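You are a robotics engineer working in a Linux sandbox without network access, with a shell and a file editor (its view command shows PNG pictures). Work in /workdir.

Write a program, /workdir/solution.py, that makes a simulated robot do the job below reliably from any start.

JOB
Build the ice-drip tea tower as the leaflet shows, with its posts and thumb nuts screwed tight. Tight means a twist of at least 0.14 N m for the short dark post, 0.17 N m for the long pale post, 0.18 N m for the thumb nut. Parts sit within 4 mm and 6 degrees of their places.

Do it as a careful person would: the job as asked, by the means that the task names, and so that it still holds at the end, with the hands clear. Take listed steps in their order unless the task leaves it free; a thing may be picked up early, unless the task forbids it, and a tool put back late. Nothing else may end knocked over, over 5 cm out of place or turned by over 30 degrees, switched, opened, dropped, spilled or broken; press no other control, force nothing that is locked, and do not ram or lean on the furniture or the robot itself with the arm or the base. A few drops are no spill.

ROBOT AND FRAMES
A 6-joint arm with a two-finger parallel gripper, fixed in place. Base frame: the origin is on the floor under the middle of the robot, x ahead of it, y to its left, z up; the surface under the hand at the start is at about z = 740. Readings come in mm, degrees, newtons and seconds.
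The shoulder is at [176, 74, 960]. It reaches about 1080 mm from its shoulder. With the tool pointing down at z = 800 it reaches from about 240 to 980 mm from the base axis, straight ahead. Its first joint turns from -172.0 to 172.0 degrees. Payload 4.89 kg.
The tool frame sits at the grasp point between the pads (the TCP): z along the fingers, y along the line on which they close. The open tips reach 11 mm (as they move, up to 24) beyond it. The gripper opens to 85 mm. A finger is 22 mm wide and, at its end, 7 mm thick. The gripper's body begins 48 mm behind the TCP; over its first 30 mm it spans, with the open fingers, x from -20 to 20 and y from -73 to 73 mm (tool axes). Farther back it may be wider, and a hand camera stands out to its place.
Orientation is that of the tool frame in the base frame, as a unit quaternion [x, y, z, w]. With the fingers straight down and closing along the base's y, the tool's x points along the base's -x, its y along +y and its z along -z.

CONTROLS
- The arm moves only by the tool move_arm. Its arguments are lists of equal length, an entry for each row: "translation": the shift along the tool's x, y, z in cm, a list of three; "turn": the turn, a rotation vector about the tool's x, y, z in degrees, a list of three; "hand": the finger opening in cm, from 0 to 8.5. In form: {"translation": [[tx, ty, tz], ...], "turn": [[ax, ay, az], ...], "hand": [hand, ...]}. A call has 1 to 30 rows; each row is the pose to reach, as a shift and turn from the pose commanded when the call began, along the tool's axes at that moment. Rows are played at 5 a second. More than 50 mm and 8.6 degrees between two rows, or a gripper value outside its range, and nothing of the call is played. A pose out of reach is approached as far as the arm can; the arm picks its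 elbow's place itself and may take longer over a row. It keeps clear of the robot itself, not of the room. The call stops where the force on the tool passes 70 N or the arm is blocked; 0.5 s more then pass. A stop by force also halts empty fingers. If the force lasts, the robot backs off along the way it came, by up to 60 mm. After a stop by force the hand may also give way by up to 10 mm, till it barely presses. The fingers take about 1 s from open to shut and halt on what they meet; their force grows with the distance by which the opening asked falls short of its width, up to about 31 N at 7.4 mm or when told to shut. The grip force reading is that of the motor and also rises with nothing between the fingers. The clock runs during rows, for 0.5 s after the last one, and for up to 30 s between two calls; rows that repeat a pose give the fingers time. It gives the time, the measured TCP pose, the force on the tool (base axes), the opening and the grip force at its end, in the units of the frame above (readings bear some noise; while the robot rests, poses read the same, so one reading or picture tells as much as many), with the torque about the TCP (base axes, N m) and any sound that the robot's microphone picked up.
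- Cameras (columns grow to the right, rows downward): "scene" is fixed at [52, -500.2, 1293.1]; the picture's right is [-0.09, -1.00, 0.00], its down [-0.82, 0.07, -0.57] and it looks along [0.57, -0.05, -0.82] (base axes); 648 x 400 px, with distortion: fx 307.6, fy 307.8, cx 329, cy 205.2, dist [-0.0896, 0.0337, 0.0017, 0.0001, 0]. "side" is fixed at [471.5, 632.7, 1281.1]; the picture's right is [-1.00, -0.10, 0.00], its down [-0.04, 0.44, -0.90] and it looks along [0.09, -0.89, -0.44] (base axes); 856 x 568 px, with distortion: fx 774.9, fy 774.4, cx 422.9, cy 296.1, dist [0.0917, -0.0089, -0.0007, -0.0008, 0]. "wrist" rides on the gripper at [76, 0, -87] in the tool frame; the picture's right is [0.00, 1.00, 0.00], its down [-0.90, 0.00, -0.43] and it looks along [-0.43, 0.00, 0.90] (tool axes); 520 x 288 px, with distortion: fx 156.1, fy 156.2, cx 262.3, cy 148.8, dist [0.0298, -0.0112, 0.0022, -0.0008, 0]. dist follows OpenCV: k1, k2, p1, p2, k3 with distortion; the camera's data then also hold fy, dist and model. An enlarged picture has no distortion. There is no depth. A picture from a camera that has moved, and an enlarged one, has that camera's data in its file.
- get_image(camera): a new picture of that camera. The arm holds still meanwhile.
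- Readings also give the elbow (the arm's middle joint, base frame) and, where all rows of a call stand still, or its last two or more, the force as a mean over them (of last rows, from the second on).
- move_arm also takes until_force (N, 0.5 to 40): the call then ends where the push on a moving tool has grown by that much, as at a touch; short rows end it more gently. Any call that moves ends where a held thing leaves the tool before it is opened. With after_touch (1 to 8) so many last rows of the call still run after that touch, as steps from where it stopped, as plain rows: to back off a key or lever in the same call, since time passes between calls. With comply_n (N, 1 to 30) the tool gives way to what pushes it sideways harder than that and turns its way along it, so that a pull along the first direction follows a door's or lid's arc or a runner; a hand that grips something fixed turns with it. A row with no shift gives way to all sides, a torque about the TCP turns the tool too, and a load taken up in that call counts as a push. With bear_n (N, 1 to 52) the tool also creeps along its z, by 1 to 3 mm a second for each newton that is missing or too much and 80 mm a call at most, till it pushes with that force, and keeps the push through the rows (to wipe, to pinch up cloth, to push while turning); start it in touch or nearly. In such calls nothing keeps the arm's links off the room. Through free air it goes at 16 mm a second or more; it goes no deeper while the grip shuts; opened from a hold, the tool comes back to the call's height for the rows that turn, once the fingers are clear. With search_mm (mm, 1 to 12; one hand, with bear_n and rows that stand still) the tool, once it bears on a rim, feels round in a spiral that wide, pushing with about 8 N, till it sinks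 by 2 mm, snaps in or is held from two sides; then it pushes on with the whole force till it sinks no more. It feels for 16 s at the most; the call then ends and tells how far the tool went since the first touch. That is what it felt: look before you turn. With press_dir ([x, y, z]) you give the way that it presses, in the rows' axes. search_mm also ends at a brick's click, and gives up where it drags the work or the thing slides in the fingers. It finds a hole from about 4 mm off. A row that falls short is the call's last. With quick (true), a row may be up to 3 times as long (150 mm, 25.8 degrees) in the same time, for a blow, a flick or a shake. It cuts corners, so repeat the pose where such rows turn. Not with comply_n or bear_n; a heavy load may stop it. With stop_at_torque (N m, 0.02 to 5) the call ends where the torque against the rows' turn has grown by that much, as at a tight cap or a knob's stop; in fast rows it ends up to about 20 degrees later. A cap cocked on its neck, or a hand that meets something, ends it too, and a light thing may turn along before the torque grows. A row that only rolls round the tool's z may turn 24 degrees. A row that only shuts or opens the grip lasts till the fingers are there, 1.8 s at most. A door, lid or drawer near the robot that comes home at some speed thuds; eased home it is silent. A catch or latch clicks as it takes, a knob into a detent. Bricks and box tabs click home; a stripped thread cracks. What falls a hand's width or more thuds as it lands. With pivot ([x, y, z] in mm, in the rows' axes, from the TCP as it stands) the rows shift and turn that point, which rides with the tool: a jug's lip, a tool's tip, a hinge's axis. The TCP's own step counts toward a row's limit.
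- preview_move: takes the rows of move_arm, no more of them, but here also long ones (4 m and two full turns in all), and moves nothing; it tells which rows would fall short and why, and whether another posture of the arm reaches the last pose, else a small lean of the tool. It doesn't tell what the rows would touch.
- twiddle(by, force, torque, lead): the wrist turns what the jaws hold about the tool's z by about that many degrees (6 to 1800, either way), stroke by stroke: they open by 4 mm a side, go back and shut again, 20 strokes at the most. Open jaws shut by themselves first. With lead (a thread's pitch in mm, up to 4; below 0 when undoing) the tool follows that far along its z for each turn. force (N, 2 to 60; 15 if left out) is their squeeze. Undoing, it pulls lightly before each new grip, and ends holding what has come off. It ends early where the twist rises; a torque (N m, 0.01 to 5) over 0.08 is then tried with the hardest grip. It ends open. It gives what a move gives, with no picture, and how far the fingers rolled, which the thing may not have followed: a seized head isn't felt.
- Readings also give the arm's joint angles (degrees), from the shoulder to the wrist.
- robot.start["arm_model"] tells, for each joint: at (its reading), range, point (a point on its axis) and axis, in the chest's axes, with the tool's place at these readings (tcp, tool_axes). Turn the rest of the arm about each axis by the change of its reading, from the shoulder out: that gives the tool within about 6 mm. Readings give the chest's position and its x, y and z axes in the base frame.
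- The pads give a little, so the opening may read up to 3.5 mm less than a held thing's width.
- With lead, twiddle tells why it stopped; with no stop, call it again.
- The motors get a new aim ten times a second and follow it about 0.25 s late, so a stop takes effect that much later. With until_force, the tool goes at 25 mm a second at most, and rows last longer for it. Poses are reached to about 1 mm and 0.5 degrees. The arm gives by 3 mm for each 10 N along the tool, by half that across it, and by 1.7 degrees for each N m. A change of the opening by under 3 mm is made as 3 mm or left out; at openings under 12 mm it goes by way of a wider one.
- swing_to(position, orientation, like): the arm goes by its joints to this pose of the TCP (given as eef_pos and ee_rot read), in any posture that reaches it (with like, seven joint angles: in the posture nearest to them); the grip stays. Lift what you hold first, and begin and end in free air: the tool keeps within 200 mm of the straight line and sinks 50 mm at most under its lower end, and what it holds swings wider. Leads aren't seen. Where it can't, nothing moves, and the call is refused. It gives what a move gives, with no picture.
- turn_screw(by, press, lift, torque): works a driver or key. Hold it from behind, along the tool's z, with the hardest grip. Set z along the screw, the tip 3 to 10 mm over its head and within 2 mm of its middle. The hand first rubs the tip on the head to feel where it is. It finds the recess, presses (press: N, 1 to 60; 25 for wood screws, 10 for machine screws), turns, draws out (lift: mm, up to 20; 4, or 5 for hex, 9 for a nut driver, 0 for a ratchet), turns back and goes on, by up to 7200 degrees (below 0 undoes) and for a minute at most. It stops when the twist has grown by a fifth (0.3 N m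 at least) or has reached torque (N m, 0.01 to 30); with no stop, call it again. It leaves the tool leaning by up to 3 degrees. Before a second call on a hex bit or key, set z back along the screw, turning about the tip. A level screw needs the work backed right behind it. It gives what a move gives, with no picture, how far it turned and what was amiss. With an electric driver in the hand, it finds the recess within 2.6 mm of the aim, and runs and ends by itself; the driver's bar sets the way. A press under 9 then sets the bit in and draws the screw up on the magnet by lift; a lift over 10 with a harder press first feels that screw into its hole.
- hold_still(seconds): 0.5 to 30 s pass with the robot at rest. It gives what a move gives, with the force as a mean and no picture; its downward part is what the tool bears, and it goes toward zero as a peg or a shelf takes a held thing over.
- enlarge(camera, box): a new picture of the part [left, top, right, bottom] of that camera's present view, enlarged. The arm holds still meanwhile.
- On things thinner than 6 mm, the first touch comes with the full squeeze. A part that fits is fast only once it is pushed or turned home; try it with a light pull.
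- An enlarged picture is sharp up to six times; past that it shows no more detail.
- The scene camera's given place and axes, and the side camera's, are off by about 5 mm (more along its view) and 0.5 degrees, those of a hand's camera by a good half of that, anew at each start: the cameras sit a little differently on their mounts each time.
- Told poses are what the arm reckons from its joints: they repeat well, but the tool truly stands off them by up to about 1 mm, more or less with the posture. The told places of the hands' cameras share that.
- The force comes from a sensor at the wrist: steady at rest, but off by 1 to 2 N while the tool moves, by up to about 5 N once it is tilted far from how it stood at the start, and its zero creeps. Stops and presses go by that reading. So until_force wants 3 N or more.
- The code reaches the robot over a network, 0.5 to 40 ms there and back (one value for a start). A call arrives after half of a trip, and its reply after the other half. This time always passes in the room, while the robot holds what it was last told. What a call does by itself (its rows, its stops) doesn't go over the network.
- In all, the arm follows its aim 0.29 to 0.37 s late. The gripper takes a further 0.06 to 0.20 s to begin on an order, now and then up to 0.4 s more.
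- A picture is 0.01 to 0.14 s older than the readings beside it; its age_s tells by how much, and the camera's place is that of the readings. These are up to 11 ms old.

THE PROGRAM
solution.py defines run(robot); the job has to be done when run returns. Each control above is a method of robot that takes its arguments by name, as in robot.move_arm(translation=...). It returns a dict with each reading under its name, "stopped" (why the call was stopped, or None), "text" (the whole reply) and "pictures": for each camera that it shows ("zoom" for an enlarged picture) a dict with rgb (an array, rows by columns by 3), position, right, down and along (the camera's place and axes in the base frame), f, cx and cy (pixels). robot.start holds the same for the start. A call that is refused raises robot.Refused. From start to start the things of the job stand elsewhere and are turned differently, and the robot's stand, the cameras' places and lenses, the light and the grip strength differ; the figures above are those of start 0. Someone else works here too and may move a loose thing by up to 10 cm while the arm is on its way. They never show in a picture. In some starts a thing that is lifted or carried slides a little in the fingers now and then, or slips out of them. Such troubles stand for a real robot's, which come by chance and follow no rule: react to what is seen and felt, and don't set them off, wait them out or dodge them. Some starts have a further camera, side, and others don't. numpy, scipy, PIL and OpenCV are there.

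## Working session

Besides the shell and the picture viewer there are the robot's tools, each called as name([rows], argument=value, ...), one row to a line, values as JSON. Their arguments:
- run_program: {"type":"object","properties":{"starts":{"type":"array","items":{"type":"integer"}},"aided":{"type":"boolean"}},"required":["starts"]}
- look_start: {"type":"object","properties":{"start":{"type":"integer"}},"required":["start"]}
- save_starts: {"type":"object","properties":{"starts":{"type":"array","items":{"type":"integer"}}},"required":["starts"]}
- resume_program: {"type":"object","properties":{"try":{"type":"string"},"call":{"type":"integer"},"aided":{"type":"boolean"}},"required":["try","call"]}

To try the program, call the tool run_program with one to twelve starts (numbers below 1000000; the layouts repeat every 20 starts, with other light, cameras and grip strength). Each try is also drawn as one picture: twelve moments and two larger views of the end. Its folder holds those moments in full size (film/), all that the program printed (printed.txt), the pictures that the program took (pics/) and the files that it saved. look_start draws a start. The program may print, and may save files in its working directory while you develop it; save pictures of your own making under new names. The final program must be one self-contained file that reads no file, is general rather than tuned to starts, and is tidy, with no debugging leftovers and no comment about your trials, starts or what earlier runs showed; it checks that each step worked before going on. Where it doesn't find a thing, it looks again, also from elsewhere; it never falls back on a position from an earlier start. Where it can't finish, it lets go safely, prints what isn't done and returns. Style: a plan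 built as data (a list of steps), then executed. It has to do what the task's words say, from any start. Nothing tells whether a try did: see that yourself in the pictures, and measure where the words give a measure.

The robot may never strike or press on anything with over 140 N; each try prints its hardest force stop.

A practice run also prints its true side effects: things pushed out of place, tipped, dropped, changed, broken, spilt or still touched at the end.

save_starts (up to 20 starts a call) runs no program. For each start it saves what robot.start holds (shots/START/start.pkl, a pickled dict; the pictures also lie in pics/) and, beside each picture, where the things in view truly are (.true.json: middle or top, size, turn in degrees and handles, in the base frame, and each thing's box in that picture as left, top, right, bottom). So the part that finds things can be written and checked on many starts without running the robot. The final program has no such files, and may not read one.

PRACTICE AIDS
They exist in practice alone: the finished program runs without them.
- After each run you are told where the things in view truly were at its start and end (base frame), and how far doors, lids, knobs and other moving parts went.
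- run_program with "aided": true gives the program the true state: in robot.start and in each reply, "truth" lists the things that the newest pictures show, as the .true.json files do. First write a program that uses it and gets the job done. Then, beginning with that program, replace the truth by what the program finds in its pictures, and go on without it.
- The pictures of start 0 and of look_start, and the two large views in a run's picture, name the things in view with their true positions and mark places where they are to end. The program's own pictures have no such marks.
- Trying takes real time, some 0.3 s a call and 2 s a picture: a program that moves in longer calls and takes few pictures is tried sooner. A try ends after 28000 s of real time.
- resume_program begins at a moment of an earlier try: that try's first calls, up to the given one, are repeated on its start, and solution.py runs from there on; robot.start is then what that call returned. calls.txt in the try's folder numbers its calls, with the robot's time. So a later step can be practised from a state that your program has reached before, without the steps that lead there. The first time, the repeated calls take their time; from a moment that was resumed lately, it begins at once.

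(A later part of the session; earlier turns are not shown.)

```bash
cd /workdir && cat src/f_room.py src/g_eyes.py src/h_work.py
```

```text
# ----------------------------------------------------------------------------
# The hand's bulk, and keeping it clear of things
# ----------------------------------------------------------------------------

TRAVEL_LEVEL = TABLE + 128      # above every loose part, wherever it may have been put
UNDERSIDE = np.array([-Z] + [unit(heading(a + 50 * drop) - Z * drop) for a in range(0, 360, 36) for drop in (0, 0.6, 1.7)])


def tip_reach(opening):
    """How far the finger tips reach beyond the TCP."""
    return 24.0 - 57.15 * (0.9947 - np.sqrt(1 - (opening / 114.3 - 0.103) ** 2))


def box_points(low, high, spacing=10.0):
    lines = [np.linspace(a, b, 2 + int(abs(b - a) / spacing)) for a, b in zip(low, high)]
    points = np.stack(np.meshgrid(*lines), -1).reshape(-1, 3)
    return points[np.any(np.isclose(points, low) | np.isclose(points, high), axis=1)]


def finger_boxes(opening):
    """The pad and the link behind it of one finger, as pairs of opposite corners in the tool frame."""
    half, tip = opening / 2, tip_reach(opening)
    return [((-11, half, tip - 38), (11, half + 8, tip)), ((-14, half + 2, tip - 62), (14, half + 30, tip - 36))]


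@functools.lru_cache(maxsize=None)
def hand_points(opening):
    """Points on the pads, and on the rest of the hand with its camera, in the tool frame."""
    pad, link = (box_points(*box) for box in finger_boxes(opening))
    span = 66 + opening / 12
    knuckle = box_points((-20, opening / 2 + 8, -48), (20, span, -32))
    side = np.vstack([link, knuckle])
    body = [side, side * [1, -1, 1], box_points((-20, -span, -95), (20, span, -48), 12),
            box_points((-52, -16, -115), (-30, 16, -77), 12), box_points((60, -22, -115), (100, 22, -75), 12),
            box_points((38, -8, -125), (66, 8, -95), 12)]
    body += [np.c_[polygon(42, 16), np.full(16, z)] for z in range(-200, -80, 22)]
    return np.vstack([pad, pad * [1, -1, 1]]), np.vstack(body)


def hand_solids(tool, opening):
    """The parts of the hand that stand in its camera's way."""
    knuckle = (-20, opening * 0.3 + 6, -75), (20, opening / 2 + 44, tip_reach(opening) - 54)
    solids = [prism_planes(rectangle(60, 146), -110, -62) @ inverse(tool)]
    for low, high in finger_boxes(opening) + [knuckle]:
        corners = rectangle(high[0] - low[0], high[1] - low[1]) + [0, (low[1] + high[1]) / 2]
        solids += [prism_planes(side * corners, low[2], high[2]) @ inverse(tool) for side in (1, -1)]
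    return solids


def needed_rise(points, things, sideways, above):
    """How far the points must rise to keep these margins from the things and the table."""
    need = TABLE + above - points[:, 2].min()
    for thing in things:
        bound = np.hypot(thing.shape.radius, thing.shape.height / 2) + max(sideways, above) * 1.5
        near = points[np.hypot(*(points - thing.middle)[:, :2].T) < bound]
        for planes in thing.solids if len(near) else ():
            slope = np.where(np.abs(planes[:, 2]) < 1e-6, 1e-6, planes[:, 2])
            grown = planes[:, 3] - sideways * np.hypot(planes[:, 0], planes[:, 1]) - above * np.abs(slope)
            crossing = -(near @ planes[:, :3].T + grown) / slope
            top, bottom = crossing[:, slope > 0].min(1), crossing[:, slope < 0].max(1)
            need = max(need, top[top > bottom].max(initial=-np.inf))
    return need


class Room:
    """The things as last seen, and the room that they leave for the arm."""

    def __init__(self, kin):
        self.kin = kin
        self.things = []

    def named(self, name):
        return [thing for thing in self.things if thing.name == name]

    def apart_from(self, *some):
        return [thing for thing in self.things if thing not in some]

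    def arm_points(self, tool):
        """Points on the underside of the forearm and the wrist, or None where the pose is out of reach."""
        joints = self.kin.solve(tool, 1.0)
        if joints is None:
            return None
        elbow, first, second, third = self.kin.forward(joints)[1]
        forearm = [np.linspace(elbow, first, 14)[3:], first - 25 * unit(second - first)]
        wrist = [np.linspace(a - 25 * unit(b - a), b, 6) for a, b in ((first, second), (second, third))]
        wrist += [third - 25 * tool[:3, 2], third + 25 * tool[:3, 2]]
        return np.vstack([(np.vstack(centres)[:, None] + radius * UNDERSIDE).reshape(-1, 3)
                          for centres, radius in ((forearm, 62), (wrist, 50))])

    def fits(self, tool, opening, margin, part=None, carried=False):
        """Whether the hand can come straight down to this pose at the part, keeping a margin from all else."""
        pads, body = (apply(tool, points) for points in hand_points(round(opening)))
        others, arm = self.apart_from(part), self.arm_points(tool)
        return (arm is not None and needed_rise(pads, others, min(margin, 8), 0.5) <= 0
                and needed_rise(body, others, margin, max(margin, 6)) <= 0
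                and needed_rise(arm, others, margin + 10, margin + 8) <= 0
                and (carried or part is None or needed_rise(body, [part], 2, 2) <= 0))

    def travel_rise(self, tool, opening, part=None, hold=None, margin=18.0):
        """How far this pose lies under the height at which the hand and its load may travel."""
        points = np.vstack(hand_points(round(opening)))
        if part is not None:
            points = np.vstack([points, apply(hold, np.vstack([part.shape.corners, part.shape.samples[::3, 0]]))])
        points, arm = apply(tool, points), self.arm_points(tool)
        if arm is not None:
            points = np.vstack([points, arm])
        return max(needed_rise(points, self.apart_from(part), margin, margin), TRAVEL_LEVEL - points[:, 2].min())


# ----------------------------------------------------------------------------
# The hand camera
# ----------------------------------------------------------------------------

class Camera:
    """Takes enlarged pictures with the hand camera, and keeps its calibration."""

    def __init__(self, robot, arm):
        self.robot, self.arm = robot, arm
        self.mount = np.eye(4)
        self.whole = View(robot.start['pictures']['wrist'], self.mount)
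        self.on_tool = inverse(arm.tool) @ self.whole.told
        self.bias = np.zeros(3)

    def take(self, box):
        view = View(self.robot.enlarge(camera='wrist', box=box)['pictures']['zoom'], self.mount,
                    hand_solids(self.arm.tool, self.arm.opening))
        view.tool = self.arm.tool
        view.told[:3, 3] -= self.bias
        return view

    def frame(self, points, margin):
        """A picture that shows these points with a margin around them."""
        camera = self.arm.tool @ self.on_tool
        around = np.vstack([np.eye(3), -np.eye(3)]) * margin
        pixels = self.whole.project((np.reshape(points, (-1, 1, 3)) + around).reshape(-1, 3), camera)
        size = self.whole.size
        low, high = np.clip(pixels.min(0), 0, size), np.clip(pixels.max(0), 0, size)
        span = np.round(size * np.clip(((high - low) / size).max(), 1 / 6, 1))
        corner = np.clip(np.round((low + high - span) / 2), 0, size - span)
        return self.take([int(v) for v in (*corner, *(corner + span))])

    def agree_with_arm(self, views):
        """Removes the fixed offset between the camera's told places and the tool's."""
        rows = np.vstack([np.hstack([view.tool[:3, :3], np.eye(3)[:, :2]]) for view in views])
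        offsets = np.concatenate([view.told[:3, 3] - view.tool[:3, 3] for view in views])
        found = np.linalg.lstsq(rows, offsets, rcond=None)[0]
        self.on_tool[:3, 3], bias = found[:3], np.append(found[3:], 0.0)
        self.bias += bias
        for view in views:
            view.told[:3, 3] -= bias

    def footprint(self, tool, box, places):
        """Which of these places a picture of the box would show from this tool pose."""
        pixels = self.whole.project(places, tool @ self.on_tool)
        return np.all((pixels > np.add(box[:2], 14)) & (pixels < np.subtract(box[2:], 14)), -1)


# ----------------------------------------------------------------------------
# Getting about and looking
# ----------------------------------------------------------------------------

class Trouble(Exception):
    """A move or a check that did not turn out as it should."""


SURVEY_BOX = [110, 0, 414, 168]
SURVEY_LEVEL = TABLE + 330


class Scout:
    """Moves the hand about above the things and keeps track of where they are."""

    def __init__(self, robot):
        self.robot = robot
        self.arm = Arm(robot)
        self.kin = self.arm.kin
        self.camera = Camera(robot, self.arm)
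        self.room = Room(self.kin)
        self.finder = None
        self.held = self.hold = None        # the part in the fingers, and its pose in the tool frame
        self.snags = []                     # hand poses at which something was in the way

    def azimuth(self, point):
        return bearing(point - self.kin.origin)

    def lifted(self, tool, opening, part=None, hold=None):
        return shifted(tool, Z * max(0.0, self.room.travel_rise(tool, opening, part, hold)))

    def route(self, target, opening):
        """Poses that lead up, over everything and down to the target, or None."""
        load = max(opening, self.arm.opening), self.held, self.hold
        first, last = self.lifted(self.arm.aim, *load), self.lifted(target, *load)
        level = [first] + self.arm.arc(first, last)
        heights = np.array([tool[2, 3] + max(0.0, self.room.travel_rise(tool, *load)) for tool in level])
        heights[1:-1] = ndimage.maximum_filter1d(heights, 3)[1:-1]
        heights = np.minimum(np.maximum.accumulate(heights), np.maximum.accumulate(heights[::-1])[::-1])
        stops = [self.arm.aim] + [shifted(t, Z * (z - t[2, 3])) for t, z in zip(level, heights)] + [target]
        if any(self.kin.solve(tool, 0.0) is None for tool in stops[1:]):
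            return None
        return [tool for a, b in zip(stops, stops[1:]) if not np.allclose(a, b, atol=0.02)
                for tool in self.arm.line(a, b, 48.0, 8.4)]

    def travel(self, target, opening=None):
        """Takes the hand to the target; an empty one is set to the opening on the way."""
        poses = self.route(target, self.arm.opening if opening is None else opening)
        if poses is None:
            raise Trouble('no way leads there')
        self.expect_free(self.arm.follow(poses + [target], opening))

    def expect_free(self, stop):
        if stop:
            self.snags.append(self.arm.tool)
            raise Trouble(f'the arm was stopped ({stop})')

    def rise(self):
        self.expect_free(self.arm.move(self.lifted(self.arm.aim, self.arm.opening, self.held, self.hold), step=25))

    def viewpoint(self, point, height, turned):
        """A hand pose from which the camera looks down on the point, its side turned by about this angle, or None."""
        for lean, extra in itertools.product((0, 15, 30), (0, 30, -30)):
            axes = turn(Z * self.azimuth(point)) @ turn(Y * -lean) @ hand_axes(turned + extra)
            tool = self.lifted(pose(point - axes[:, 2] * height, axes), 85)
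            if self.room.fits(tool, 85, 12) and self.route(tool, 85) is not None:
                return tool
        return None

    def close_views(self, point, turns, height=170.0, radius=105.0):
        """Pictures of all within the radius of the point, from several sides."""
        views = []
        for turned in turns:
            if (tool := self.viewpoint(point, height, turned)) is not None:
                self.travel(tool)
                views.append(self.camera.frame(point, radius))
        return views

    def scan_table(self):
        """Pictures from high up that together show the table twice over, as far as the arm could reach."""
        self.expect_free(self.arm.move(shifted(self.arm.aim, Z * max(0, SURVEY_LEVEL - self.arm.aim[2, 3])), 85))
        places = GRID[::4, ::4]
        radius = np.linalg.norm((places - self.kin.origin)[..., :2], axis=-1)
        pool = [self.lifted(pose(self.kin.origin * [1, 1, 0] + heading(a) * r + Z * SURVEY_LEVEL, hand_axes(a, lean)), 85)
                for r, lean, stride in ((400, 0, 20), (590, 0, 15), (760, 14, 12)) for a in range(-140, 100, stride)]
        pool = [(tool, self.camera.footprint(tool, SURVEY_BOX, places)) for tool in pool
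                if self.kin.solve(tool) is not None]
        views, seen = [], np.zeros(radius.shape)
        grey, under = commonest_chroma(self.camera.whole.rgb), (GRID - self.robot.start['eef_pos'])[..., :2]
        votes = table_votes(self.camera.whole, grey) * 0.2 * (np.linalg.norm(under, axis=-1) < 400)
        while len(views) < 24:
            top = table_top(votes)[::4, ::4]
            wanted = np.where(top, ramp(seen, 2, 0), 0.3 * (seen == 0) * ndimage.binary_dilation(top, iterations=8))
            wanted = wanted * (radius > 270) * (radius < 1040)
            gains = np.array([wanted[shown].sum() for _, shown in pool])
            if gains.max() < 22:
                break
            way = np.array([flat_distance(tool[:3, 3], self.arm.aim[:3, 3]) for tool, _ in pool])
            tool, shown = pool.pop(int((gains / (way + 250) ** 2 * (gains >= 22)).argmax()))
            if self.route(tool, 85) is not None:
                self.travel(tool)
                views.append(self.camera.take(SURVEY_BOX))
                seen += shown
                votes += table_votes(views[-1], grey)
        if not views:
            raise Trouble('the table is not to be seen')
        grey = commonest_chroma(np.vstack([view.rgb for view in views]))
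        self.finder = Finder(grey, table_top(sum(table_votes(view, grey) for view in views)))
        return views

    def survey(self):
        """Finds the base, calibrates the camera on it, and then finds everything else. Returns the base."""
        self.room.things.clear()
        self.camera.mount[:] = np.eye(4)
        views = self.scan_table()
        self.finder.inventory(views, self.room.things, [KINDS['base'], KINDS['leaflet']], 0.3)
        if not self.room.named('base'):
            raise Trouble('the base is not to be seen')
        base = self.room.named('base')[0]
        close = self.close_views(base.middle, (-120, -30, 60, 140))
        self.camera.agree_with_arm(views + close)
        showing = self.finder.best_views(base.middle, views) + close
        seeming = [self.finder.seek(base.kind, base.place, [view], [], 27).place for view in showing]
        base.place = calibrate(self.camera.mount, base.shape, base.place, showing, seeming)
        if support(base.shape, base.place, close)[0] < 0.6:
            raise Trouble('the pictures of the base do not agree')
        self.take_stock(views + close, KINDS.values())
        return base

    def take_stock(self, views, kinds):
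        """Adds the missing things of these kinds, looking closer wherever the pictures leave a doubt."""
        for doubt in self.finder.inventory(views, self.room.things, kinds, 0.45):
            known = len(self.room.named(doubt.name)) == doubt.kind.count
            if not known and doubt.name != 'leaflet' and not any(overlap(doubt, thing) for thing in self.room.things):
                self.look_for(doubt.kind, doubt.middle, [doubt.place], 100)

    def look_for(self, kind, spot, guesses, radius):
        """Looks for a missing part around the spot, and adds it to the things. Tells whether it was there."""
        views = self.close_views(spot, (-50, 50), 130 + 0.6 * radius, radius)
        part = self.finder.locate(kind, views, self.room.things, (spot, radius), guesses) if views else None
        if part is not None:
            self.room.things.append(part)
        return part is not None

    def find_again(self, part, guesses=()):
        """Looks for a part that is not where it was: nearby first, then all over the table."""
        self.rise()
        self.room.things.remove(part)
        if not self.look_for(part.kind, part.middle, [part.place, *guesses], 170):
            self.take_stock(self.scan_table(), [part.kind])
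```

```bash
cd /workdir && cat src/i_hand.py
```

```text
# ----------------------------------------------------------------------------
# Choosing grasps
# ----------------------------------------------------------------------------

# How a part is taken: its width; the height on its axis at which the pads meet it when it stands, and how far the
# tips reach past that; whether they must not reach farther; the like height when it lies; how far the hand may lean
# while it puts the part in its place.
Grip = collections.namedtuple('Grip', 'width station depth on_flange lying_station most_skew')
GRIPS = {
    'dark post': Grip(25, 60, 14, False, 50, 3),
    'pale post': Grip(25, 76, 14, False, 58, 3),
    'nut': Grip(28, 9, 6, False, 7, 3),
    'shelf': Grip(54, 5, 8.5, True, 5, 37),
    'beaker': Grip(56, 52, 10, False, 40, 25),
    'ice funnel': Grip(56, 78, 10, False, 62, 56),
    'leaf funnel': Grip(48, 60, 9, False, 50, 56),
    'basket': Grip(49, 32, 2.7, True, 16, 14),
    'ring': Grip(42, 13.5, 3, True, 13.5, 14),
    'plate': Grip(44, 11.5, 2.5, True, 11.5, 14),
    'lid': Grip(56, 12, 3.5, True, 12, 14),
    'needle': Grip(20, 93, 7, True, 98, 56),
}
MARGINS = {15.0: 0, 9.0: 12, 5.0: 35, 2.5: 90}     # room around the hand, and what having so little of it costs
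LEANS = (0, 12, -12, 24, -24, 36, -36, 45, -45, 54, -54)


class Grasp:
    """One way to take a part: the hand's yaw and lean, a shift along the part, and how much shallower it grips."""

    def __init__(self, part, yaw, lean, along=0.0, shallower=0.0):
        self.part, self.yaw, self.lean, self.along, self.shallower = part, yaw, lean, along, shallower
        grip = GRIPS[part.name]
        self.width, point, depth = grip.width, [along, 0, grip.station], grip.depth - shallower
        if part.lying:
            point, depth = [0, 0, grip.lying_station + along], 12 - shallower
            self.width *= 1.155 if 'post' in part.name else 1
        point, axes, tip = apply(part.place, point), hand_axes(yaw, lean), tip_reach(self.width)
        tool = pose(point - axes @ [-5 * np.sign(lean), 0, tip - depth], axes)
        floor = TABLE + 2.3
        if grip.on_flange and not part.lying and abs(lean) <= grip.most_skew:
            floor = max(floor, point[2] - depth)
        self.tool = shifted(tool, Z * max(0.0, floor - apply(tool, [[-11, 0, tip], [11, 0, tip]])[:, 2].min()))
        self.hold = inverse(self.tool) @ part.place
        self.skew = angle_between(-axes[:, 2], part.place[:3, 2])
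        self.opening = min(85.0, self.width + 20)
        self.cost = None

    def renewed(self):
        """The like grasp on the part as it is placed now."""
        yaw = min(grasp_yaws(self.part, self.yaw), key=lambda other: abs(wrap(other - self.yaw)))
        grasp = Grasp(self.part, yaw, self.lean, self.along, self.shallower)
        grasp.opening = self.opening
        return grasp


def grasp_yaws(part, start):
    """The hand's yaws with which the pads meet the part squarely."""
    if part.name == 'shelf':
        return bearing(part.place[:3, 0]) + np.array([0, 180])
    if part.lying:
        return bearing(part.place[:3, 2]) + np.array([0, 180])
    if 'post' in part.name:
        return bearing(part.place[:3, 1]) + np.arange(0, 360, 60)
    return start + np.arange(0, 360, 15)


def spins(part, place):
    """The places that differ from this one only by a turn that makes no difference for the part."""
    if abs(place[2, 2]) < 0.94:
        return [place]
    return [place @ pose(rotation=turn(Z * angle)) for angle in range(0, 360, 180 if part.name == 'shelf' else 15)]


def best_of(options, extra_cost):
    """The cheapest of these (cost, option) pairs once the dearer-to-find extra cost is added, and its cost."""
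    best, least = None, np.inf
    for cost, option in sorted(options, key=lambda pair: pair[0]):
        if cost >= least:
            break
        cost += extra_cost(option)
        if cost < least:
            best, least = option, cost
    return best, least


class Planner(Scout):
    """Chooses grasps, and spots to stand a part on where it cannot go straight to its seat."""

    def room_cost(self, tool, opening, part, hold=None):
        """What the tightness of this pose costs; infinite where the hand cannot go there from above."""
        if self.kin.solve(tool) is None:
            return np.inf
        snags = [inverse(snag) @ tool for snag in self.snags]
        risk = 150 * sum(np.linalg.norm(off[:3, 3]) < 30 and np.linalg.norm(turn_vector(off)) < 10 for off in snags)
        for margin, cost in MARGINS.items():
            if self.room.fits(tool, opening, margin, part, hold is not None):
                lifted = self.lifted(tool, opening, part, inverse(tool) @ part.place if hold is None else hold)
                return np.inf if self.kin.solve(lifted, 1.0) is None else cost + risk
        return np.inf

    def wrist_cost(self, tool):
        joints = self.kin.solve(tool)
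        if joints is None:
            return np.inf
        return 0.04 * abs(joints[5]) + 0.3 * abs(joints[4] - 90) * (abs(joints[4] - 90) > 30)

    def placing(self, part, hold, place, width):
        """The best hand pose that puts the held part at the place, and its cost."""
        tools = [spun @ inverse(hold) for spun in spins(part, place)]
        return best_of([(self.wrist_cost(tool), tool) for tool in tools],
                       lambda tool: self.room_cost(tool, min(85, width + 12), part, hold))

    def grasps(self, part):
        """All ways to take the part, each with a first estimate of its cost."""
        variants = [(0, 0)]
        if part.name == 'shelf':
            variants += [(20, 0), (-20, 0), (44, 4.8), (-44, 4.8)]
        elif part.lying and part.shape.height > 60:
            variants += [(4, 0), (-4, 0)] if part.name == 'needle' else [(12, 0), (-12, 0), (12, 7)]
        options = []
        for yaw, lean, variant in itertools.product(grasp_yaws(part, self.azimuth(part.middle)), LEANS, variants):
            grasp = Grasp(part, yaw, lean, *variant)
            options.append((self.wrist_cost(grasp.tool) + abs(lean) + 0.6 * abs(variant[0]) + 3 * variant[1], grasp))
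        return options

    def grasp_cost(self, grasp):
        """What the tightness around the grasp costs. Narrows the opening where that helps."""
        if grasp.cost is None:
            grasp.cost = self.room_cost(grasp.tool, grasp.opening, grasp.part)
            narrow = min(85, grasp.width + 12)
            if grasp.cost > 8 and (cost := 8 + self.room_cost(grasp.tool, narrow, grasp.part)) < grasp.cost:
                grasp.cost, grasp.opening = cost, narrow
        return grasp.cost

    def carrying(self, options, place):
        """The best of these grasps for carrying the part to the place, and the cost of that."""
        def cost(grasp):
            here = self.grasp_cost(grasp)
            return here if here == np.inf else here + self.placing(grasp.part, grasp.hold, place, grasp.width)[1]
        return best_of(options, cost)

    def direct_grasp(self, part, seat):
        """The best grasp with which the part can go straight to its seat, and its cost."""
        options = [(cost + grasp.skew, grasp) for cost, grasp in self.grasps(part)]
        return self.carrying([pair for pair in options if pair[1].skew <= GRIPS[part.name].most_skew], seat)

    @staticmethod
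    def righting(options):
        """Those of the grasps with which the part can be stood upright, a steep hand costing extra."""
        return [(cost + grasp.skew + 2 * max(0, grasp.skew - 55), grasp) for cost, grasp in options if grasp.skew < 80]

    def free_spots(self, part, count=6):
        """Spots on the table with room around them and within easy reach, the best first."""
        spots = GRID[::5, ::5][ndimage.binary_erosion(self.finder.cells, iterations=14)[::5, ::5]]
        free = np.full(len(spots), np.inf)
        for thing in self.room.apart_from(part):
            height = 15 if thing.name == 'leaflet' else thing.middle[2] - TABLE
            free = np.minimum(free, clearance(spots + Z * height, thing.solids) - 0.2 * height)
        reach = np.hypot(*(spots - self.kin.origin)[:, :2].T)
        cost = (0.1 * np.linalg.norm(spots - part.middle, axis=1) + 1.5 * np.maximum(0, 110 - free)
                + 0.5 * np.maximum(0, np.abs(reach - 600) - 130))
        chosen = []
        for i in np.argsort(cost):
            if free[i] > part.shape.radius + 20 and all(flat_distance(spots[i], spot) > 90 for spot in chosen):
                chosen.append(spots[i])
            if len(chosen) == count:
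                break
        return chosen

    def standing_places(self, part):
        if part.name == 'needle':
            return [rack.place @ pose([-93, 0, RAISED['needle']]) for rack in self.room.named('rack')]
        return [pose(spot, turn(Z * self.azimuth(spot))) for spot in self.free_spots(part)]

    def lying_places(self, part):
        """The part as it lies now, moved to free spots and turned so that its top points toward the robot."""
        for spot, turned in itertools.product(self.free_spots(part), (180, 130, 230, 90, 270)):
            place = resting(part.kind, spot, self.azimuth(spot) + turned, part.tilt)
            place = place @ pose(rotation=turn(Z * -bearing(-part.place[2, :3])))
            if needed_rise(apply(place, part.shape.corners) + Z, self.room.apart_from(part), 15, 0) <= 0:
                yield place

    @staticmethod
    def supposing(part, place, question):
        """The question's answer if the part were at the place."""
        actual, part.place = part.place, place
        try:
            return question()
        finally:
            part.place = actual

    def next_move(self, part, seat):
        """The cost of getting the part to its seat, the grasp to use now, and the place to put it at on the way."""
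        grasp, cost = self.direct_grasp(part, seat)
        best = cost, grasp, None
        options = self.grasps(part) if cost > 90 else []
        for rank, place in enumerate(self.standing_places(part) if options else ()):
            grasp, cost = self.carrying(self.righting(options), place)
            cost += 60 + 5 * rank
            if cost < best[0]:
                cost += self.supposing(part, place, lambda: self.direct_grasp(part, seat)[1])
                best = min(best, (cost, grasp, place), key=lambda move: move[0])
        for place in self.lying_places(part) if part.lying else ():
            if best[0] < 260:
                break
            grasp, cost = self.carrying(options, place)
            if cost < np.inf:
                cost += 120 + self.supposing(part, place, lambda: best_of(self.righting(self.grasps(part)), self.grasp_cost)[1])
                best = min(best, (cost, grasp, place), key=lambda move: move[0])
        return best


# ----------------------------------------------------------------------------
# Taking parts and putting them down
# ----------------------------------------------------------------------------

PINCH = pose(Z * 15)    # about where the pads bear on a part, in the tool frame


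def squared(hold, part):
    """The pose that a part takes between the shut pads: in their middle and square to them."""
    axis = unit(hold[:3, 2] * [1, 0, 1])
    across = np.cross(Y, axis)
    period = {'shelf': 180}.get(part.name, 30 if 'post' in part.name else 1)
    spin = period * round(np.degrees(np.arctan2(hold[1, 0], hold[:3, 0] @ across)) / period)
    return pose(hold[:3, 3] * [1, 0, 1], np.column_stack([across, Y, axis]) @ turn(Z * spin))


class Handler(Planner):
    """Takes parts, follows them in the fingers and sets them down."""

    def __init__(self, robot):
        super().__init__(robot)
        self.width = 0.0    # of the part in the fingers

    def confirm(self, part, margin):
        """Fits the loose part to a new picture; tells whether it is there."""
        view = self.camera.frame(part.corners, margin)
        others = self.room.apart_from(part)
        found = self.finder.seek(part.kind, part.place, [view], others, 12)
        share, count = support(part.shape, found.place, [view], solids_near(others, part.middle))
        if found.score < 0.3 and (share < 0.55 or count < 30):
            return False
        part.place, part.score = found.place, found.score
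        return True

    def take(self, grasp):
        """Takes the part. Returns False, with the hand still empty, where it is gone or something is in the way."""
        part = grasp.part
        self.travel(self.lifted(grasp.tool, grasp.opening), grasp.opening)
        lowest = apply(grasp.tool, hand_points(round(grasp.opening))[0])[:, 2].min()
        for above in (max(1.0, part.corners[:, 2].max() + 14 - lowest), 0.0):
            if not self.confirm(part, 20):
                return False
            grasp = grasp.renewed()
            if above:
                self.expect_free(self.arm.move(shifted(grasp.tool, Z * above), step=25))
            elif self.arm.move(grasp.tool, step=5, until_force=5) or self.arm.tool[2, 3] > grasp.tool[2, 3] + 4:
                self.snags.append(self.arm.tool)
                return False
        if not self.confirm(part, 10):
            return False
        grasp = grasp.renewed()
        if np.linalg.norm(grasp.tool[:3, 3] - self.arm.tool[:3, 3]) > 1.0:
            self.expect_free(self.arm.move(grasp.tool))
        self.arm.play([self.arm.aim], grasp.width - 9)
        if not grasp.width - 5 < self.arm.opening < grasp.width + 2:
            raise Trouble(f'the fingers did not close on the {part.name} as they should')
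        self.held, self.hold, self.width = part, squared(inverse(self.arm.tool) @ part.place, part), grasp.width
        return True

    def watch_load(self, points=(), margin=15):
        """Takes a picture of the held part and the points, and follows the part where it has slid or swung."""
        tool, part = self.arm.tool, self.held
        if not self.arm.gripping:
            raise Trouble(f'the {part.name} slipped out of the fingers')
        part.place, pinch = tool @ self.hold, tool @ PINCH
        view = self.camera.frame(np.vstack([part.corners, *points]), margin)
        covers = solids_near(self.room.apart_from(part), part.middle)

        def fitted(place, slack):
            place = refine(part.shape, place, [view], [slack, 0.3, slack, 0.7, slack, 0], pinch, covers)
            return support(part.shape, place, [view], covers)[0], place

        fits = [fitted(part.place, 0.3)]
        change = inverse(pinch) @ fits[0][1] @ inverse(part.place) @ pinch
        if fits[0][0] < 0.45 or np.linalg.norm(change[::2, 3]) > 0.9 or abs(turn_vector(change)[1]) > 1.0:
            starts = [self.finder.sweep(part.kind, nudged(part.place, pinch, [0, 0, 0, 0, swing, 0]), [view],
                                        11, 1.4, covers, tool[:3, :3].T[::2]) for swing in range(-9, 10, 3)]
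            starts.sort(key=lambda start: -start[1])
            fits += [fitted(place, 3) for place in [part.place] + [place for place, _ in starts[:3]]]
        score, place = max(fits, key=lambda fit: fit[0] + 0.04 * (fit is fits[0]))
        if score > 0.3:
            part.place, self.hold = place, inverse(tool) @ place
        return view

    def lower(self, tool, entry):
        """Lowers the hand toward this pose till it bears, slowly where the part may meet something."""
        aim, heights, height = self.arm.corrected(tool), [], self.arm.tool[2, 3] - tool[2, 3]
        while height > -8:
            height -= 1.2 if height < 10 or entry - 4 < height < entry + 6 else 4
            heights.append(height)
        self.arm.follow([shifted(aim, Z * h) for h in heights], until_force=4)

    def let_go(self):
        self.held.place = self.arm.tool @ self.hold
        for gap in (2, 12):
            self.arm.play([self.arm.aim], self.width + gap)
        self.held = self.hold = None

    def park(self, places):
        """Sets the held part down at the first of these places that the hand can get to."""
        part = self.held
        tools = (self.placing(part, self.hold, place, self.width)[0] for place in places)
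        tool = next((tool for tool in tools if tool is not None), None)
        if tool is None:
            raise Trouble(f'there is no room to set the {part.name} down')
        place = tool @ self.hold
        entry = 27 if part.name == 'needle' and place[2, 2] > 0.9 else 0
        self.travel(shifted(tool, Z * (entry + 25)))
        self.watch_load()
        tool = place @ inverse(self.hold)
        self.expect_free(self.arm.move(shifted(tool, Z * (entry + 12))))
        self.lower(tool, entry)
        self.let_go()
        self.rise()
        part.place = place
```

```bash
cd /workdir && cat src/j_build.py src/z_dev.py dev_extra.py inject.py
```

```text
# ----------------------------------------------------------------------------
# The tower
# ----------------------------------------------------------------------------

class Step:
    """One part of the leaflet.

    It ends `height` above the table, on the part of the step `on`, and `offset` along the base from the middle.
    It first meets the tower `entry` above its seat. A part that is screwed meets its thread `thread` above its
    seat, and is tight with the twist `torque`.
    """

    def __init__(self, label, name, on, height, entry, offset=0.0, thread=0.0, torque=0.0):
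        self.label, self.name, self.on = label, name, on
        self.height, self.entry, self.offset, self.thread, self.torque = height, entry, offset, thread, torque


PLAN = [
    Step('first dark post', 'dark post', 'base', 24, 10, STUD, 3.7, 0.14),
    Step('second dark post', 'dark post', 'base', 24, 10, -STUD, 3.7, 0.14),
    Step('beaker', 'beaker', 'base', 18, 6),
    Step('lower shelf', 'shelf', 'base', 102, 20),
    Step('first pale post', 'pale post', 'base', 112, 10, STUD, 3.7, 0.17),
    Step('second pale post', 'pale post', 'base', 112, 10, -STUD, 3.7, 0.17),
    Step('lower ring', 'ring', 'lower shelf', 103, 9),
    Step('leaf funnel', 'leaf funnel', 'lower ring', 95, 26),
    Step('basket', 'basket', 'leaf funnel', 139, 28),
    Step('drip plate', 'plate', 'basket', 168, 7),
    Step('upper shelf', 'shelf', 'base', 206, 20),
    Step('first nut', 'nut', 'base', 216, 10, STUD, 7.4, 0.18),
    Step('second nut', 'nut', 'base', 216, 10, -STUD, 7.4, 0.18),
    Step('upper ring', 'ring', 'upper shelf', 207, 9),
    Step('ice funnel', 'ice funnel', 'upper ring', 199, 26),
    Step('lid', 'lid', 'ice funnel', 284, 7),
    Step('needle', 'needle', 'lid', 217, 84),
]
PITCH = 1.25
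TORQUE_MARGIN = 1.45
SWINGS = (0, 0, 2.5, -2.5, 5, -5)   # how far a part that does not go in is next taken to have swung, unseen
ATTEMPTS = 5


class Builder(Handler):
    """Carries out the steps, checks each, and recovers from mishaps."""

    def __init__(self, robot):
        super().__init__(robot)
        self.built = {}
        self.part = None    # the one that the present step works on

    def seat_of(self, step):
        base, under = self.built['base'], self.built[step.on]
        axis = apply(under.place, [step.offset, 0, under.shape.height])
        return pose([axis[0], axis[1], TABLE + step.height], base.place[:3, :3])

    def tower_views(self, step):
        middle = self.seat_of(step)[:3, 3] * [0, 0, 1] + self.built['base'].place[:3, 3] * [1, 1, 0]
        return self.close_views(middle + Z * SHAPES[step.name].height / 2, (-70, 110), 160, 115)

    def locate_tower(self, step, views, slack):
        """Fits the tower as a whole to the pictures; tells whether they leave no doubt that it is there."""
        base, shape = self.built['base'], Shape()
        for member in self.built.values():
            shape.join(member.shape, inverse(base.place) @ member.place)
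        shape.skin = base.shape.skin
        kind, pivot = Kind('base', base.kind.colour, 1, 360, (0,), shape=shape), pose(self.seat_of(step)[:3, 3])
        covers = solids_near(self.room.apart_from(*self.built.values()), base.middle)

        def fitted(place, slack):
            place = refine(shape, place, views, [slack, slack, 0, 0, 0, slack / 2], pivot, covers)
            return *support(shape, place, views, covers), place

        score, count, place = fitted(base.place, slack)
        if count < 40:
            return len(views) == 1
        starts = [self.finder.sweep(kind, nudged(base.place, base.place, [0, 0, 0, 0, 0, spin]), views, 18, 3, covers)
                  for spin in range(-9, 10, 3)]
        other = fitted(max(starts, key=lambda start: start[1])[0], 3)
        if other[0] > score + 0.08:
            score, _, place = other
        if score < 0.36 and len(views) > 1:
            found = self.finder.candidates(kind, (0,), views, self.room.apart_from(*self.built.values()), (base.middle, 170))
            score, place = max([(score, place)] + [(t.score, t.place) for t in found], key=lambda pair: pair[0])
        if score >= 0.36:
            move = place @ inverse(base.place)
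            for member in self.built.values():
                member.place = move @ member.place
        return score >= 0.36

    def check_tower(self, step):
        """Finds the tower from two sides, and from higher up if need be. Returns the pictures."""
        views = self.tower_views(step)
        if not self.locate_tower(step, views, 3):
            views = self.close_views(self.built['base'].middle + Z * step.height / 2, (-100, 0, 100), 300, 230)
            if not self.locate_tower(step, views, 3):
                raise Trouble('the tower is not to be seen')
        return views

    def choose(self, step):
        """Picks the step's part, the farthest while the tower is still low. Returns a grasp and a place on the way."""
        loose = [part for part in self.room.named(step.name) if part not in self.built.values()]
        if not loose:
            self.take_stock(self.scan_table(), [KINDS[step.name]])
            loose = [part for part in self.room.named(step.name) if part not in self.built.values()]
        loose.sort(key=lambda part: (part is not self.part, -flat_distance(part.middle, self.kin.origin)))
        for self.part in loose:
            _, grasp, place = self.next_move(self.part, self.seat_of(step))
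            if grasp is not None:
                return grasp, place
        raise Trouble(f'the hand finds no way to take a {step.name}' if loose else f'no {step.name} is to be seen')

    def fetch(self, step):
        """Takes a part for the step in such a way that it can be put in its place."""
        for _ in range(7):
            grasp, place = self.choose(step)
            if not self.take(grasp):
                self.find_again(self.part)
                continue
            self.expect_free(self.arm.move(shifted(self.arm.aim, Z * 34), step=12))
            if place is None:
                return
            self.park([place] + self.standing_places(self.part))
        raise Trouble(f'the {step.name} cannot be taken upright')

    def aim(self, step):
        """Holds the part over its seat, and finds where it has to go from a picture of both."""
        for _ in range(3):
            seat = self.seat_of(step)
            tool = self.placing(self.held, self.hold, seat, self.width)[0]
            if tool is None:
                raise Trouble(f'the {step.name} cannot be put in as it is held')
            spin = inverse(seat) @ tool @ self.hold
            self.travel(shifted(tool, Z * (step.entry + 22)))
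            if not self.locate_tower(step, [self.watch_load([seat[:3, 3]], 30)], 0.3):
                raise Trouble('the tower is not where it was')
            place = self.seat_of(step) @ spin
            if np.linalg.norm((place @ inverse(self.hold) - tool)[:3, 3]) < 9:
                return place
        raise Trouble(f'the {step.name} does not stay still in the fingers')

    def insert(self, step):
        """Lowers the held part into its seat or onto its thread, feeling for the hole where it meets a rim."""
        part, limit = self.held, np.clip(step.entry - 3, step.thread + 1.3, 12)

        def proud():
            self.watch_load()
            return part.place[2, 3] - TABLE - step.height

        for swing in SWINGS:
            tool = self.aim(step) @ inverse(nudged(self.hold, PINCH, [0, 0, 0, 0, swing, 0]))
            self.expect_free(self.arm.move(shifted(tool, Z * (step.entry + 10))))
            self.lower(tool, step.entry)
            height = proud()
            for search in ({}, {'search_mm': 3}):
                if height > limit and abs(height - step.entry) < 3.5 and part.tilt < 2.5 and step.name != 'needle':
                    self.arm.play([self.arm.aim] * 6, bear_n=5, press_dir=(-self.arm.aim[2, :3]).tolist(), **search)
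                    height = proud()
            if step.thread - 3.5 < height <= limit and part.tilt < 4.5:
                return
        raise Trouble(f'the {step.name} does not go into its place')

    def fit_member(self, part, views, starts, slack):
        """How well the pictures bear out the part near one of these places, and its place there."""
        covers = solids_near(self.room.apart_from(part), part.middle)
        places = [refine(part.shape, start, views, slack, covers=covers) for start in starts]
        return max(((support(part.shape, place, views, covers)[0], place) for place in places), key=lambda fit: fit[0])

    def screw(self, step, part):
        """Turns the post or nut down its thread till it is tight."""
        grip, place = GRIPS[step.name], pose(part.place[:3, 3], turn(Z * bearing(part.place[:3, 0])))
        view = self.camera.frame(part.corners, 10)
        score, place = self.fit_member(part, [view], [place], [1, 1, 0.5, 0, 0, 3 * (part.kind.symmetry > 0)])
        if score < 0.3:
            raise Trouble(f'the {step.name} has not stayed on its stud')
        over, axes = grip.station + tip_reach(grip.width) - grip.depth, hand_axes(bearing(self.arm.aim[:3, 0]))
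        sunk, stalls = 0.0, 0
        while stalls < 2 and sunk < step.thread + 4:
            tool = pose([*place[:2, 3], TABLE + step.height + max(0.0, step.thread - sunk) + over], axes)
            self.expect_free(self.arm.move(self.arm.corrected(tool)))
            rolled, tight = self.arm.twiddle(by=1800, force=20, torque=TORQUE_MARGIN * step.torque, lead=PITCH)
            sunk, stalls = sunk + PITCH * rolled / 360, stalls + (rolled < 90)
            if tight and sunk > 0.8 * step.thread:
                return
        for _ in range(int(min(sunk, step.thread) / 3) + 1):
            self.arm.twiddle(by=-1800, force=20, lead=-PITCH)
        raise Trouble(f'the {step.name} does not screw tight')

    def inspect(self, step, part):
        """Checks in new pictures that the part sits in its seat. Returns the shift that would centre it there."""
        views = self.check_tower(step)
        seat, covers = self.seat_of(step), solids_near(self.room.apart_from(part), part.middle)
        turns = range(0, 60, 10) if step.torque and part.kind.symmetry else (0,)
        starts = [pose(seat[:3, 3], turn(Z * (bearing(part.place[:3, 0]) + extra))) for extra in turns]
        starts.append(self.finder.sweep(part.kind, starts[0], views, 6, 1.5, covers)[0])
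        score, level = self.fit_member(part, views, starts, [2, 2, 0, 0, 0, 4 * (part.kind.symmetry > 0)])
        free = self.fit_member(part, views, [shifted(level, Z * up) for up in (0, 4, 8)], [2, 2, 4, 3, 3, 0])
        part.place = free[1] if free[0] > score + 0.12 and not step.torque else level
        off = apply(self.built['base'].place, [step.offset, 0, step.height + part.shape.height / 2]) - part.middle
        if not step.torque and (max(score, free[0]) < 0.3 or abs(off[2]) > 3 or np.hypot(*off[:2]) > 6 or part.tilt > 5):
            raise Trouble(f'the {step.name} does not sit in its place')
        part.place = level
        return apply(self.built['base'].place, [step.offset, 0, step.height]) - level[:3, 3]

    def centre(self, step, part, shift):
        """Shifts a seated part within its play."""
        grasp = self.direct_grasp(part, self.seat_of(step))[0]
        if grasp is not None and self.take(grasp):
            self.arm.move(shifted(self.arm.aim, shift), step=1)
            self.let_go()
        self.rise()

    def put(self, step):
        self.fetch(step)
        part = self.held
        self.insert(step)
        self.let_go()
        if step.torque:
            self.screw(step, part)
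        self.rise()
        shift = self.inspect(step, part)
        if np.linalg.norm(shift) > 2.5 and not step.torque and step.name != 'needle':
            self.centre(step, part, shift)
            shift = self.inspect(step, part)
        part.place = shifted(part.place, shift * (1.0 if step.torque else 0.4))
        self.built[step.label] = part

    def free_hand(self):
        """Sets down what the hand still holds, and lifts it clear."""
        part = self.held
        if part is not None and self.arm.gripping:
            self.park(self.standing_places(part))
            return
        if part is not None:
            part.place, self.held, self.hold = self.arm.tool @ self.hold, None, None
            part.place = shifted(part.place, Z * min(0, needed_rise(part.corners, self.room.apart_from(part), 0, 0)))
        self.arm.play([self.arm.aim], self.arm.opening + 12)
        self.rise()

    def recover(self, step):
        """Frees the hand after a mishap, and finds the tower and the step's part again."""
        self.free_hand()
        self.check_tower(step)
        if self.part in self.room.things:
            near = flat_distance(self.part.middle, self.seat_of(step)[:3, 3]) < 40
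            self.find_again(self.part, [shifted(self.seat_of(step), Z * step.thread)] * near)

    def carry_out(self, step):
        """Does the step, trying again after mishaps. Tells whether it is done."""
        self.part = None
        for attempt in range(ATTEMPTS):
            try:
                if attempt:
                    self.recover(step)
                self.put(step)
                return True
            except (Trouble, self.robot.Refused) as trouble:
                print(f'{step.label}: {trouble}')
        return False

    def begin(self):
        """Looks the table over, again if need be. Tells whether the base was found."""
        for _ in range(2):
            try:
                self.built['base'] = self.survey()
                return True
            except (Trouble, self.robot.Refused) as trouble:
                print(f'survey: {trouble}')
        return False

    def withdraw(self):
        try:
            self.free_hand()
            self.expect_free(self.arm.move(shifted(self.arm.aim, Z * 20)))
        except (Trouble, self.robot.Refused) as trouble:
            print(f'withdrawing: {trouble}')


def run(robot):
    builder = Builder(robot)
    if builder.begin():
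        for step in PLAN:
            if not builder.carry_out(step):
                break
    builder.withdraw()
    left = [step.label for step in PLAN if step.label not in builder.built]
    print('Not done: ' + ', '.join(left) if left else 'The tower is built, its posts and nuts screwed tight.')


# ---------------- development hooks (not part of the final program) ----------------
import pickle, time, traceback, os
np.set_printoptions(precision=2, suppress=True, linewidth=200)
_log = open('log.txt', 'w')
_S = dict(calls=0, pics=0, t=0.0, b=None, depth=0, truth=None)
def LOG(*a):
    print(f"[{_S['t']:6.1f} c{_S['calls']} p{_S['pics']}]" + ' ' * _S['depth'], *a, file=_log, flush=True)
def P6(T):
    return f"{T[:3,3].round(1)} r{turn_vector(T).round(1)}"
def brief(x):
    if isinstance(x, Thing): return f"<{x.name} {x.middle.round(1)} tilt{x.tilt:.0f} s{x.score:.2f}>"
    if isinstance(x, Grasp): return f"<grasp {x.part.name} yaw{x.yaw:.0f} lean{x.lean} skew{x.skew:.0f} open{x.opening:.0f} along{x.along}>"
    if isinstance(x, Step): return x.label
    if isinstance(x, View): return f"view{getattr(x,'number','')}"
    if isinstance(x, np.ndarray) and x.shape == (4, 4): return f"T{x[:3,3].round(1)}"
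    if isinstance(x, (tuple, list)): return '(' + ','.join(brief(y) for y in x[:6]) + ')'
    if isinstance(x, float): return f"{x:.2f}"
    return str(x)
class _Robot:
    def __init__(self, robot):
        self._r = robot; self.start = robot.start; self.Refused = robot.Refused
    def __getattr__(self, name):
        f = getattr(self._r, name)
        def call(**k):
            r = f(**k); _S['calls'] += 1
            if r.get('truth'): _S['truth'] = r['truth']
            if 't' in r: _S['t'] = r['t']
            if name == 'enlarge': _S['pics'] += 1
            elif name == 'move_arm':
                o = {a: b for a, b in k.items() if a not in ('translation', 'turn', 'hand')}
                if o or r['stopped'] or r.get('sound') or abs(k['hand'][-1] - _S.get('hand', 0)) > 0.1 and len(k['hand']) == 1:
                    LOG('  . move', len(k['hand']), 'hand', round(k['hand'][-1] * 10, 1), o or '', (r['stopped'] or '').replace('the force on the tool changed by as much as was asked', 'TOUCH').split('; the commanded')[0], r.get('the tool went since the first touch', ''), np.array(r['eef_pos']), 'F', np.array(r['force']), 'op', r['opening'], r['gripper_force'], r.get('sound', '') or '')
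                _S['hand'] = k['hand'][-1]
            else: LOG('  .', name, k, ' | '.join(l for l in r['text'].split('\n') if not l.startswith(('ee_rot', 'joint', 'elbow', 'chest', 'gripper_f', 'force')))[:900])
            return r
        return call
def _trace(cls, *names):
    for name in names:
        def make(f, name):
            def g(self, *a, **k):
                LOG('>', name, *[brief(x) for x in a]); _S['depth'] += 1; t0 = time.process_time()
                try: r = f(self, *a, **k)
                finally: _S['depth'] -= 1
                dt = time.process_time() - t0
                if r is not None or dt > 3: LOG('<', name, brief(r), f'cpu{dt:.1f}' if dt > 1 else '')
                return r
            return g
        if hasattr(cls, name): setattr(cls, name, make(getattr(cls, name), name))
def _state():
    b = _S['b']
    return dict(things=[(t.name, t.place.copy(), t.score) for t in b.room.things], mount=b.camera.mount.copy(), tool=b.arm.tool.copy(), opening=b.arm.opening,
                held=None if b.held is None else b.room.things.index(b.held), hold=b.hold, built={k: b.room.things.index(v) for k, v in b.built.items()},
                grey=None if b.finder is None else b.finder.grey, bias=b.camera.bias.copy(), on_tool=b.camera.on_tool.copy(), truth=_S['truth'])
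_take = Camera.take
def take(self, box):
    v = _take(self, box); v.number = _S['pics']
    os.makedirs('views', exist_ok=True)
    pickle.dump(dict(told=v.told, f=v.f, centre=v.centre, rgb=cv2.imencode('.png', v.raw)[1], covers=v.covers, state=_state()), open(f'views/{v.number:03d}.pkl', 'wb'))
    return v
Camera.take = take
_init = View.__init__
def init(self, picture, *a):
    _init(self, picture, *a); self.raw = picture['rgb']
View.__init__ = init
_binit = Builder.__init__
def binit(self, robot):
    _binit(self, robot); _S['b'] = self
    if RESUME:
        st = pickle.load(open(RESUME, 'rb'))
        self.room.things += [Thing(KINDS[n], p, s) for n, p, s in st['things']]
        self.built = {k: self.room.things[i] for k, i in st['built'].items()}
        self.camera.mount[:] = st['mount']; self.camera.bias = st['bias']; self.camera.on_tool = st['on_tool']
        self.finder = Finder(st['grey'], np.unpackbits(st['cells'])[:GRID[..., 0].size].reshape(GRID.shape[:2]) > 0)
        self.survey = lambda: self.built['base']
        PLAN[:] = [s for s in PLAN if s.label not in self.built]
Builder.__init__ = binit
_put = Builder.carry_out
def put(self, step):
    st = _state(); st['cells'] = np.packbits(self.finder.cells)
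    pickle.dump(st, open(f"state_{_S['calls']}.pkl", 'wb'))
    if STOP == step.label: raise SystemError('dev stop')
    return _put(self, step)
Builder.carry_out = put
exec(open('/workdir/dev_extra.py').read())
_run = run
def run(robot):
    if RESUME:
        robot.start.update({k: v for k, v in pickle.load(open(os.path.dirname(RESUME) + '/start.pkl', 'rb')).items() if k not in robot.start or k in ('pictures', 'arm_model')})
    pickle.dump(dict(robot.start), open('start.pkl', 'wb'))
    _S['truth'] = robot.start.get('truth')
    try: _run(_Robot(robot))
    except Exception:
        LOG(traceback.format_exc()); print(traceback.format_exc()[-300:])
    if _S['b'] is not None: print('built', len(_S['b'].built) - 1, 't', _S['t'])
def true_of(part):
    c = [t for t in _S['truth'] or () if t['name'].endswith(part.name) and np.linalg.norm(t['centre'] - part.middle) < 25]
    return (f"TRUE d{(c[0]['centre'] - part.middle).round(1)} tilt{c[0]['tilt']}") if c else ''
_watch = Handler.watch_load
def watch(self, *a):
    h = self.hold.copy(); r = _watch(self, *a); c = apply(inverse(h), Z * 15)
    LOG('  track', brief(r), 'change', (apply(self.hold, c) - Z * 15).round(1), turn_vector(self.hold @ inverse(h))[:2].round(1), 'sup', brief(support(self.held.shape, self.held.place, [r], solids_near(self.room.apart_from(self.held), self.held.middle))[0]), f'z{self.held.place[2,3]-TABLE:.1f} tilt{self.held.tilt:.1f}', true_of(self.held)); return r
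Handler.watch_load = watch
_confirm = Handler.confirm
def confirm(self, part, *a):
    p = part.place.copy(); m = part.middle; r = _confirm(self, part, *a)
    LOG('  confirm', 'view%d' % _S['pics'], r, brief(part), 'moved', (part.middle - m).round(1), turn_vector(part.place @ inverse(p))[2].round(1), true_of(part)); return r
Handler.confirm = confirm
_ct = Builder.locate_tower
def ct(self, step, views, *a):
    p = self.built['base'].place.copy(); r = _ct(self, step, views, *a); b = self.built['base']
    LOG('  tower', brief(views), r, 'base moved', (b.place - p)[:2, 3].round(1), turn_vector(b.place @ inverse(p))[2].round(2), true_of(b)); return r
Builder.locate_tower = ct
_fm = Builder.fit_member
def fm(self, part, views, *a):
    r = _fm(self, part, views, *a); b = self.built['base']; t = Thing(part.kind, r[1])
    LOG('  member', brief(views), part.name, brief(r[0]), 'on base', apply(inverse(b.place), r[1][:3, 3]).round(1), f'tilt{t.tilt:.1f}', true_of(t)); return r
Builder.fit_member = fm
_sv = Scout.survey
def sv(self):
    r = _sv(self); LOG('mount', P6(self.camera.mount), 'bias', self.camera.bias)
    for t in self.room.things: LOG('   ', brief(t))
    return r
Scout.survey = sv
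_lo = Finder.locate
def lo(self, kind, views, *a):
    r = _lo(self, kind, views, *a); LOG('  locate', kind.name, brief(views), brief(r), true_of(r) if r else ''); return r
Finder.locate = lo
_tinit = Trouble.__init__
def tinit(self, *a):
    _tinit(self, *a); LOG('!! TROUBLE', *a)
Trouble.__init__ = tinit
_trace(Builder, 'put', 'take', 'park', 'screw', 'insert', 'choose', 'find_again', 'survey', 'scan_table', 'recover', 'centre', 'look_for')
if os.path.exists('/workdir/inject.on'): exec(open('/workdir/inject.py').read())
# practice only: let go of the carried part in a few steps, to exercise the recovery
import re as _re, random as _random
_m = _re.search(r'start(\d+)', os.getcwd()); _seed = int(_m[1]) if _m else os.getpid()
_rng = _random.Random(_seed)
_todo = set(_rng.sample([s.label for s in PLAN], 4)) if _seed not in (39, 54) else set()
LOG('inject', os.getcwd(), _todo)
_co = Builder.carry_out
def co(self, step):
    _S['step'] = step.label; return _co(self, step)
Builder.carry_out = co
_ga = _Robot.__getattr__
def ga(self, name):
    f = _ga(self, name)
    if name != 'move_arm': return f
    def call(**k):
        b = _S['b']; n = len(k['hand'])
        if _S.get('step') in _todo and b.held is not None and n >= 7 and len(k) == 3:
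            _todo.discard(_S['step']); i = _rng.randrange(1, max(2, n - 5)); h = k['hand'][0]
            LOG('!! INJECT row', i, 'of', n)
            r = f(translation=k['translation'][:i + 3], turn=k['turn'][:i + 3], hand=[h] * i + [min(8.5, h + 2.4)] * 3)
            f(translation=[[0, 0, 0]], turn=[[0, 0, 0]], hand=[min(8.5, h + 2.4)])
            r = dict(f(translation=[[0, 0, 0]], turn=[[0, 0, 0]], hand=[h])); r['stopped'] = 'the held thing left the tool'
            LOG('!! INJECT at', np.array(r['eef_pos']), r.get('sound'))
            return r
        return f(**k)
    return call
_Robot.__getattr__ = ga
```

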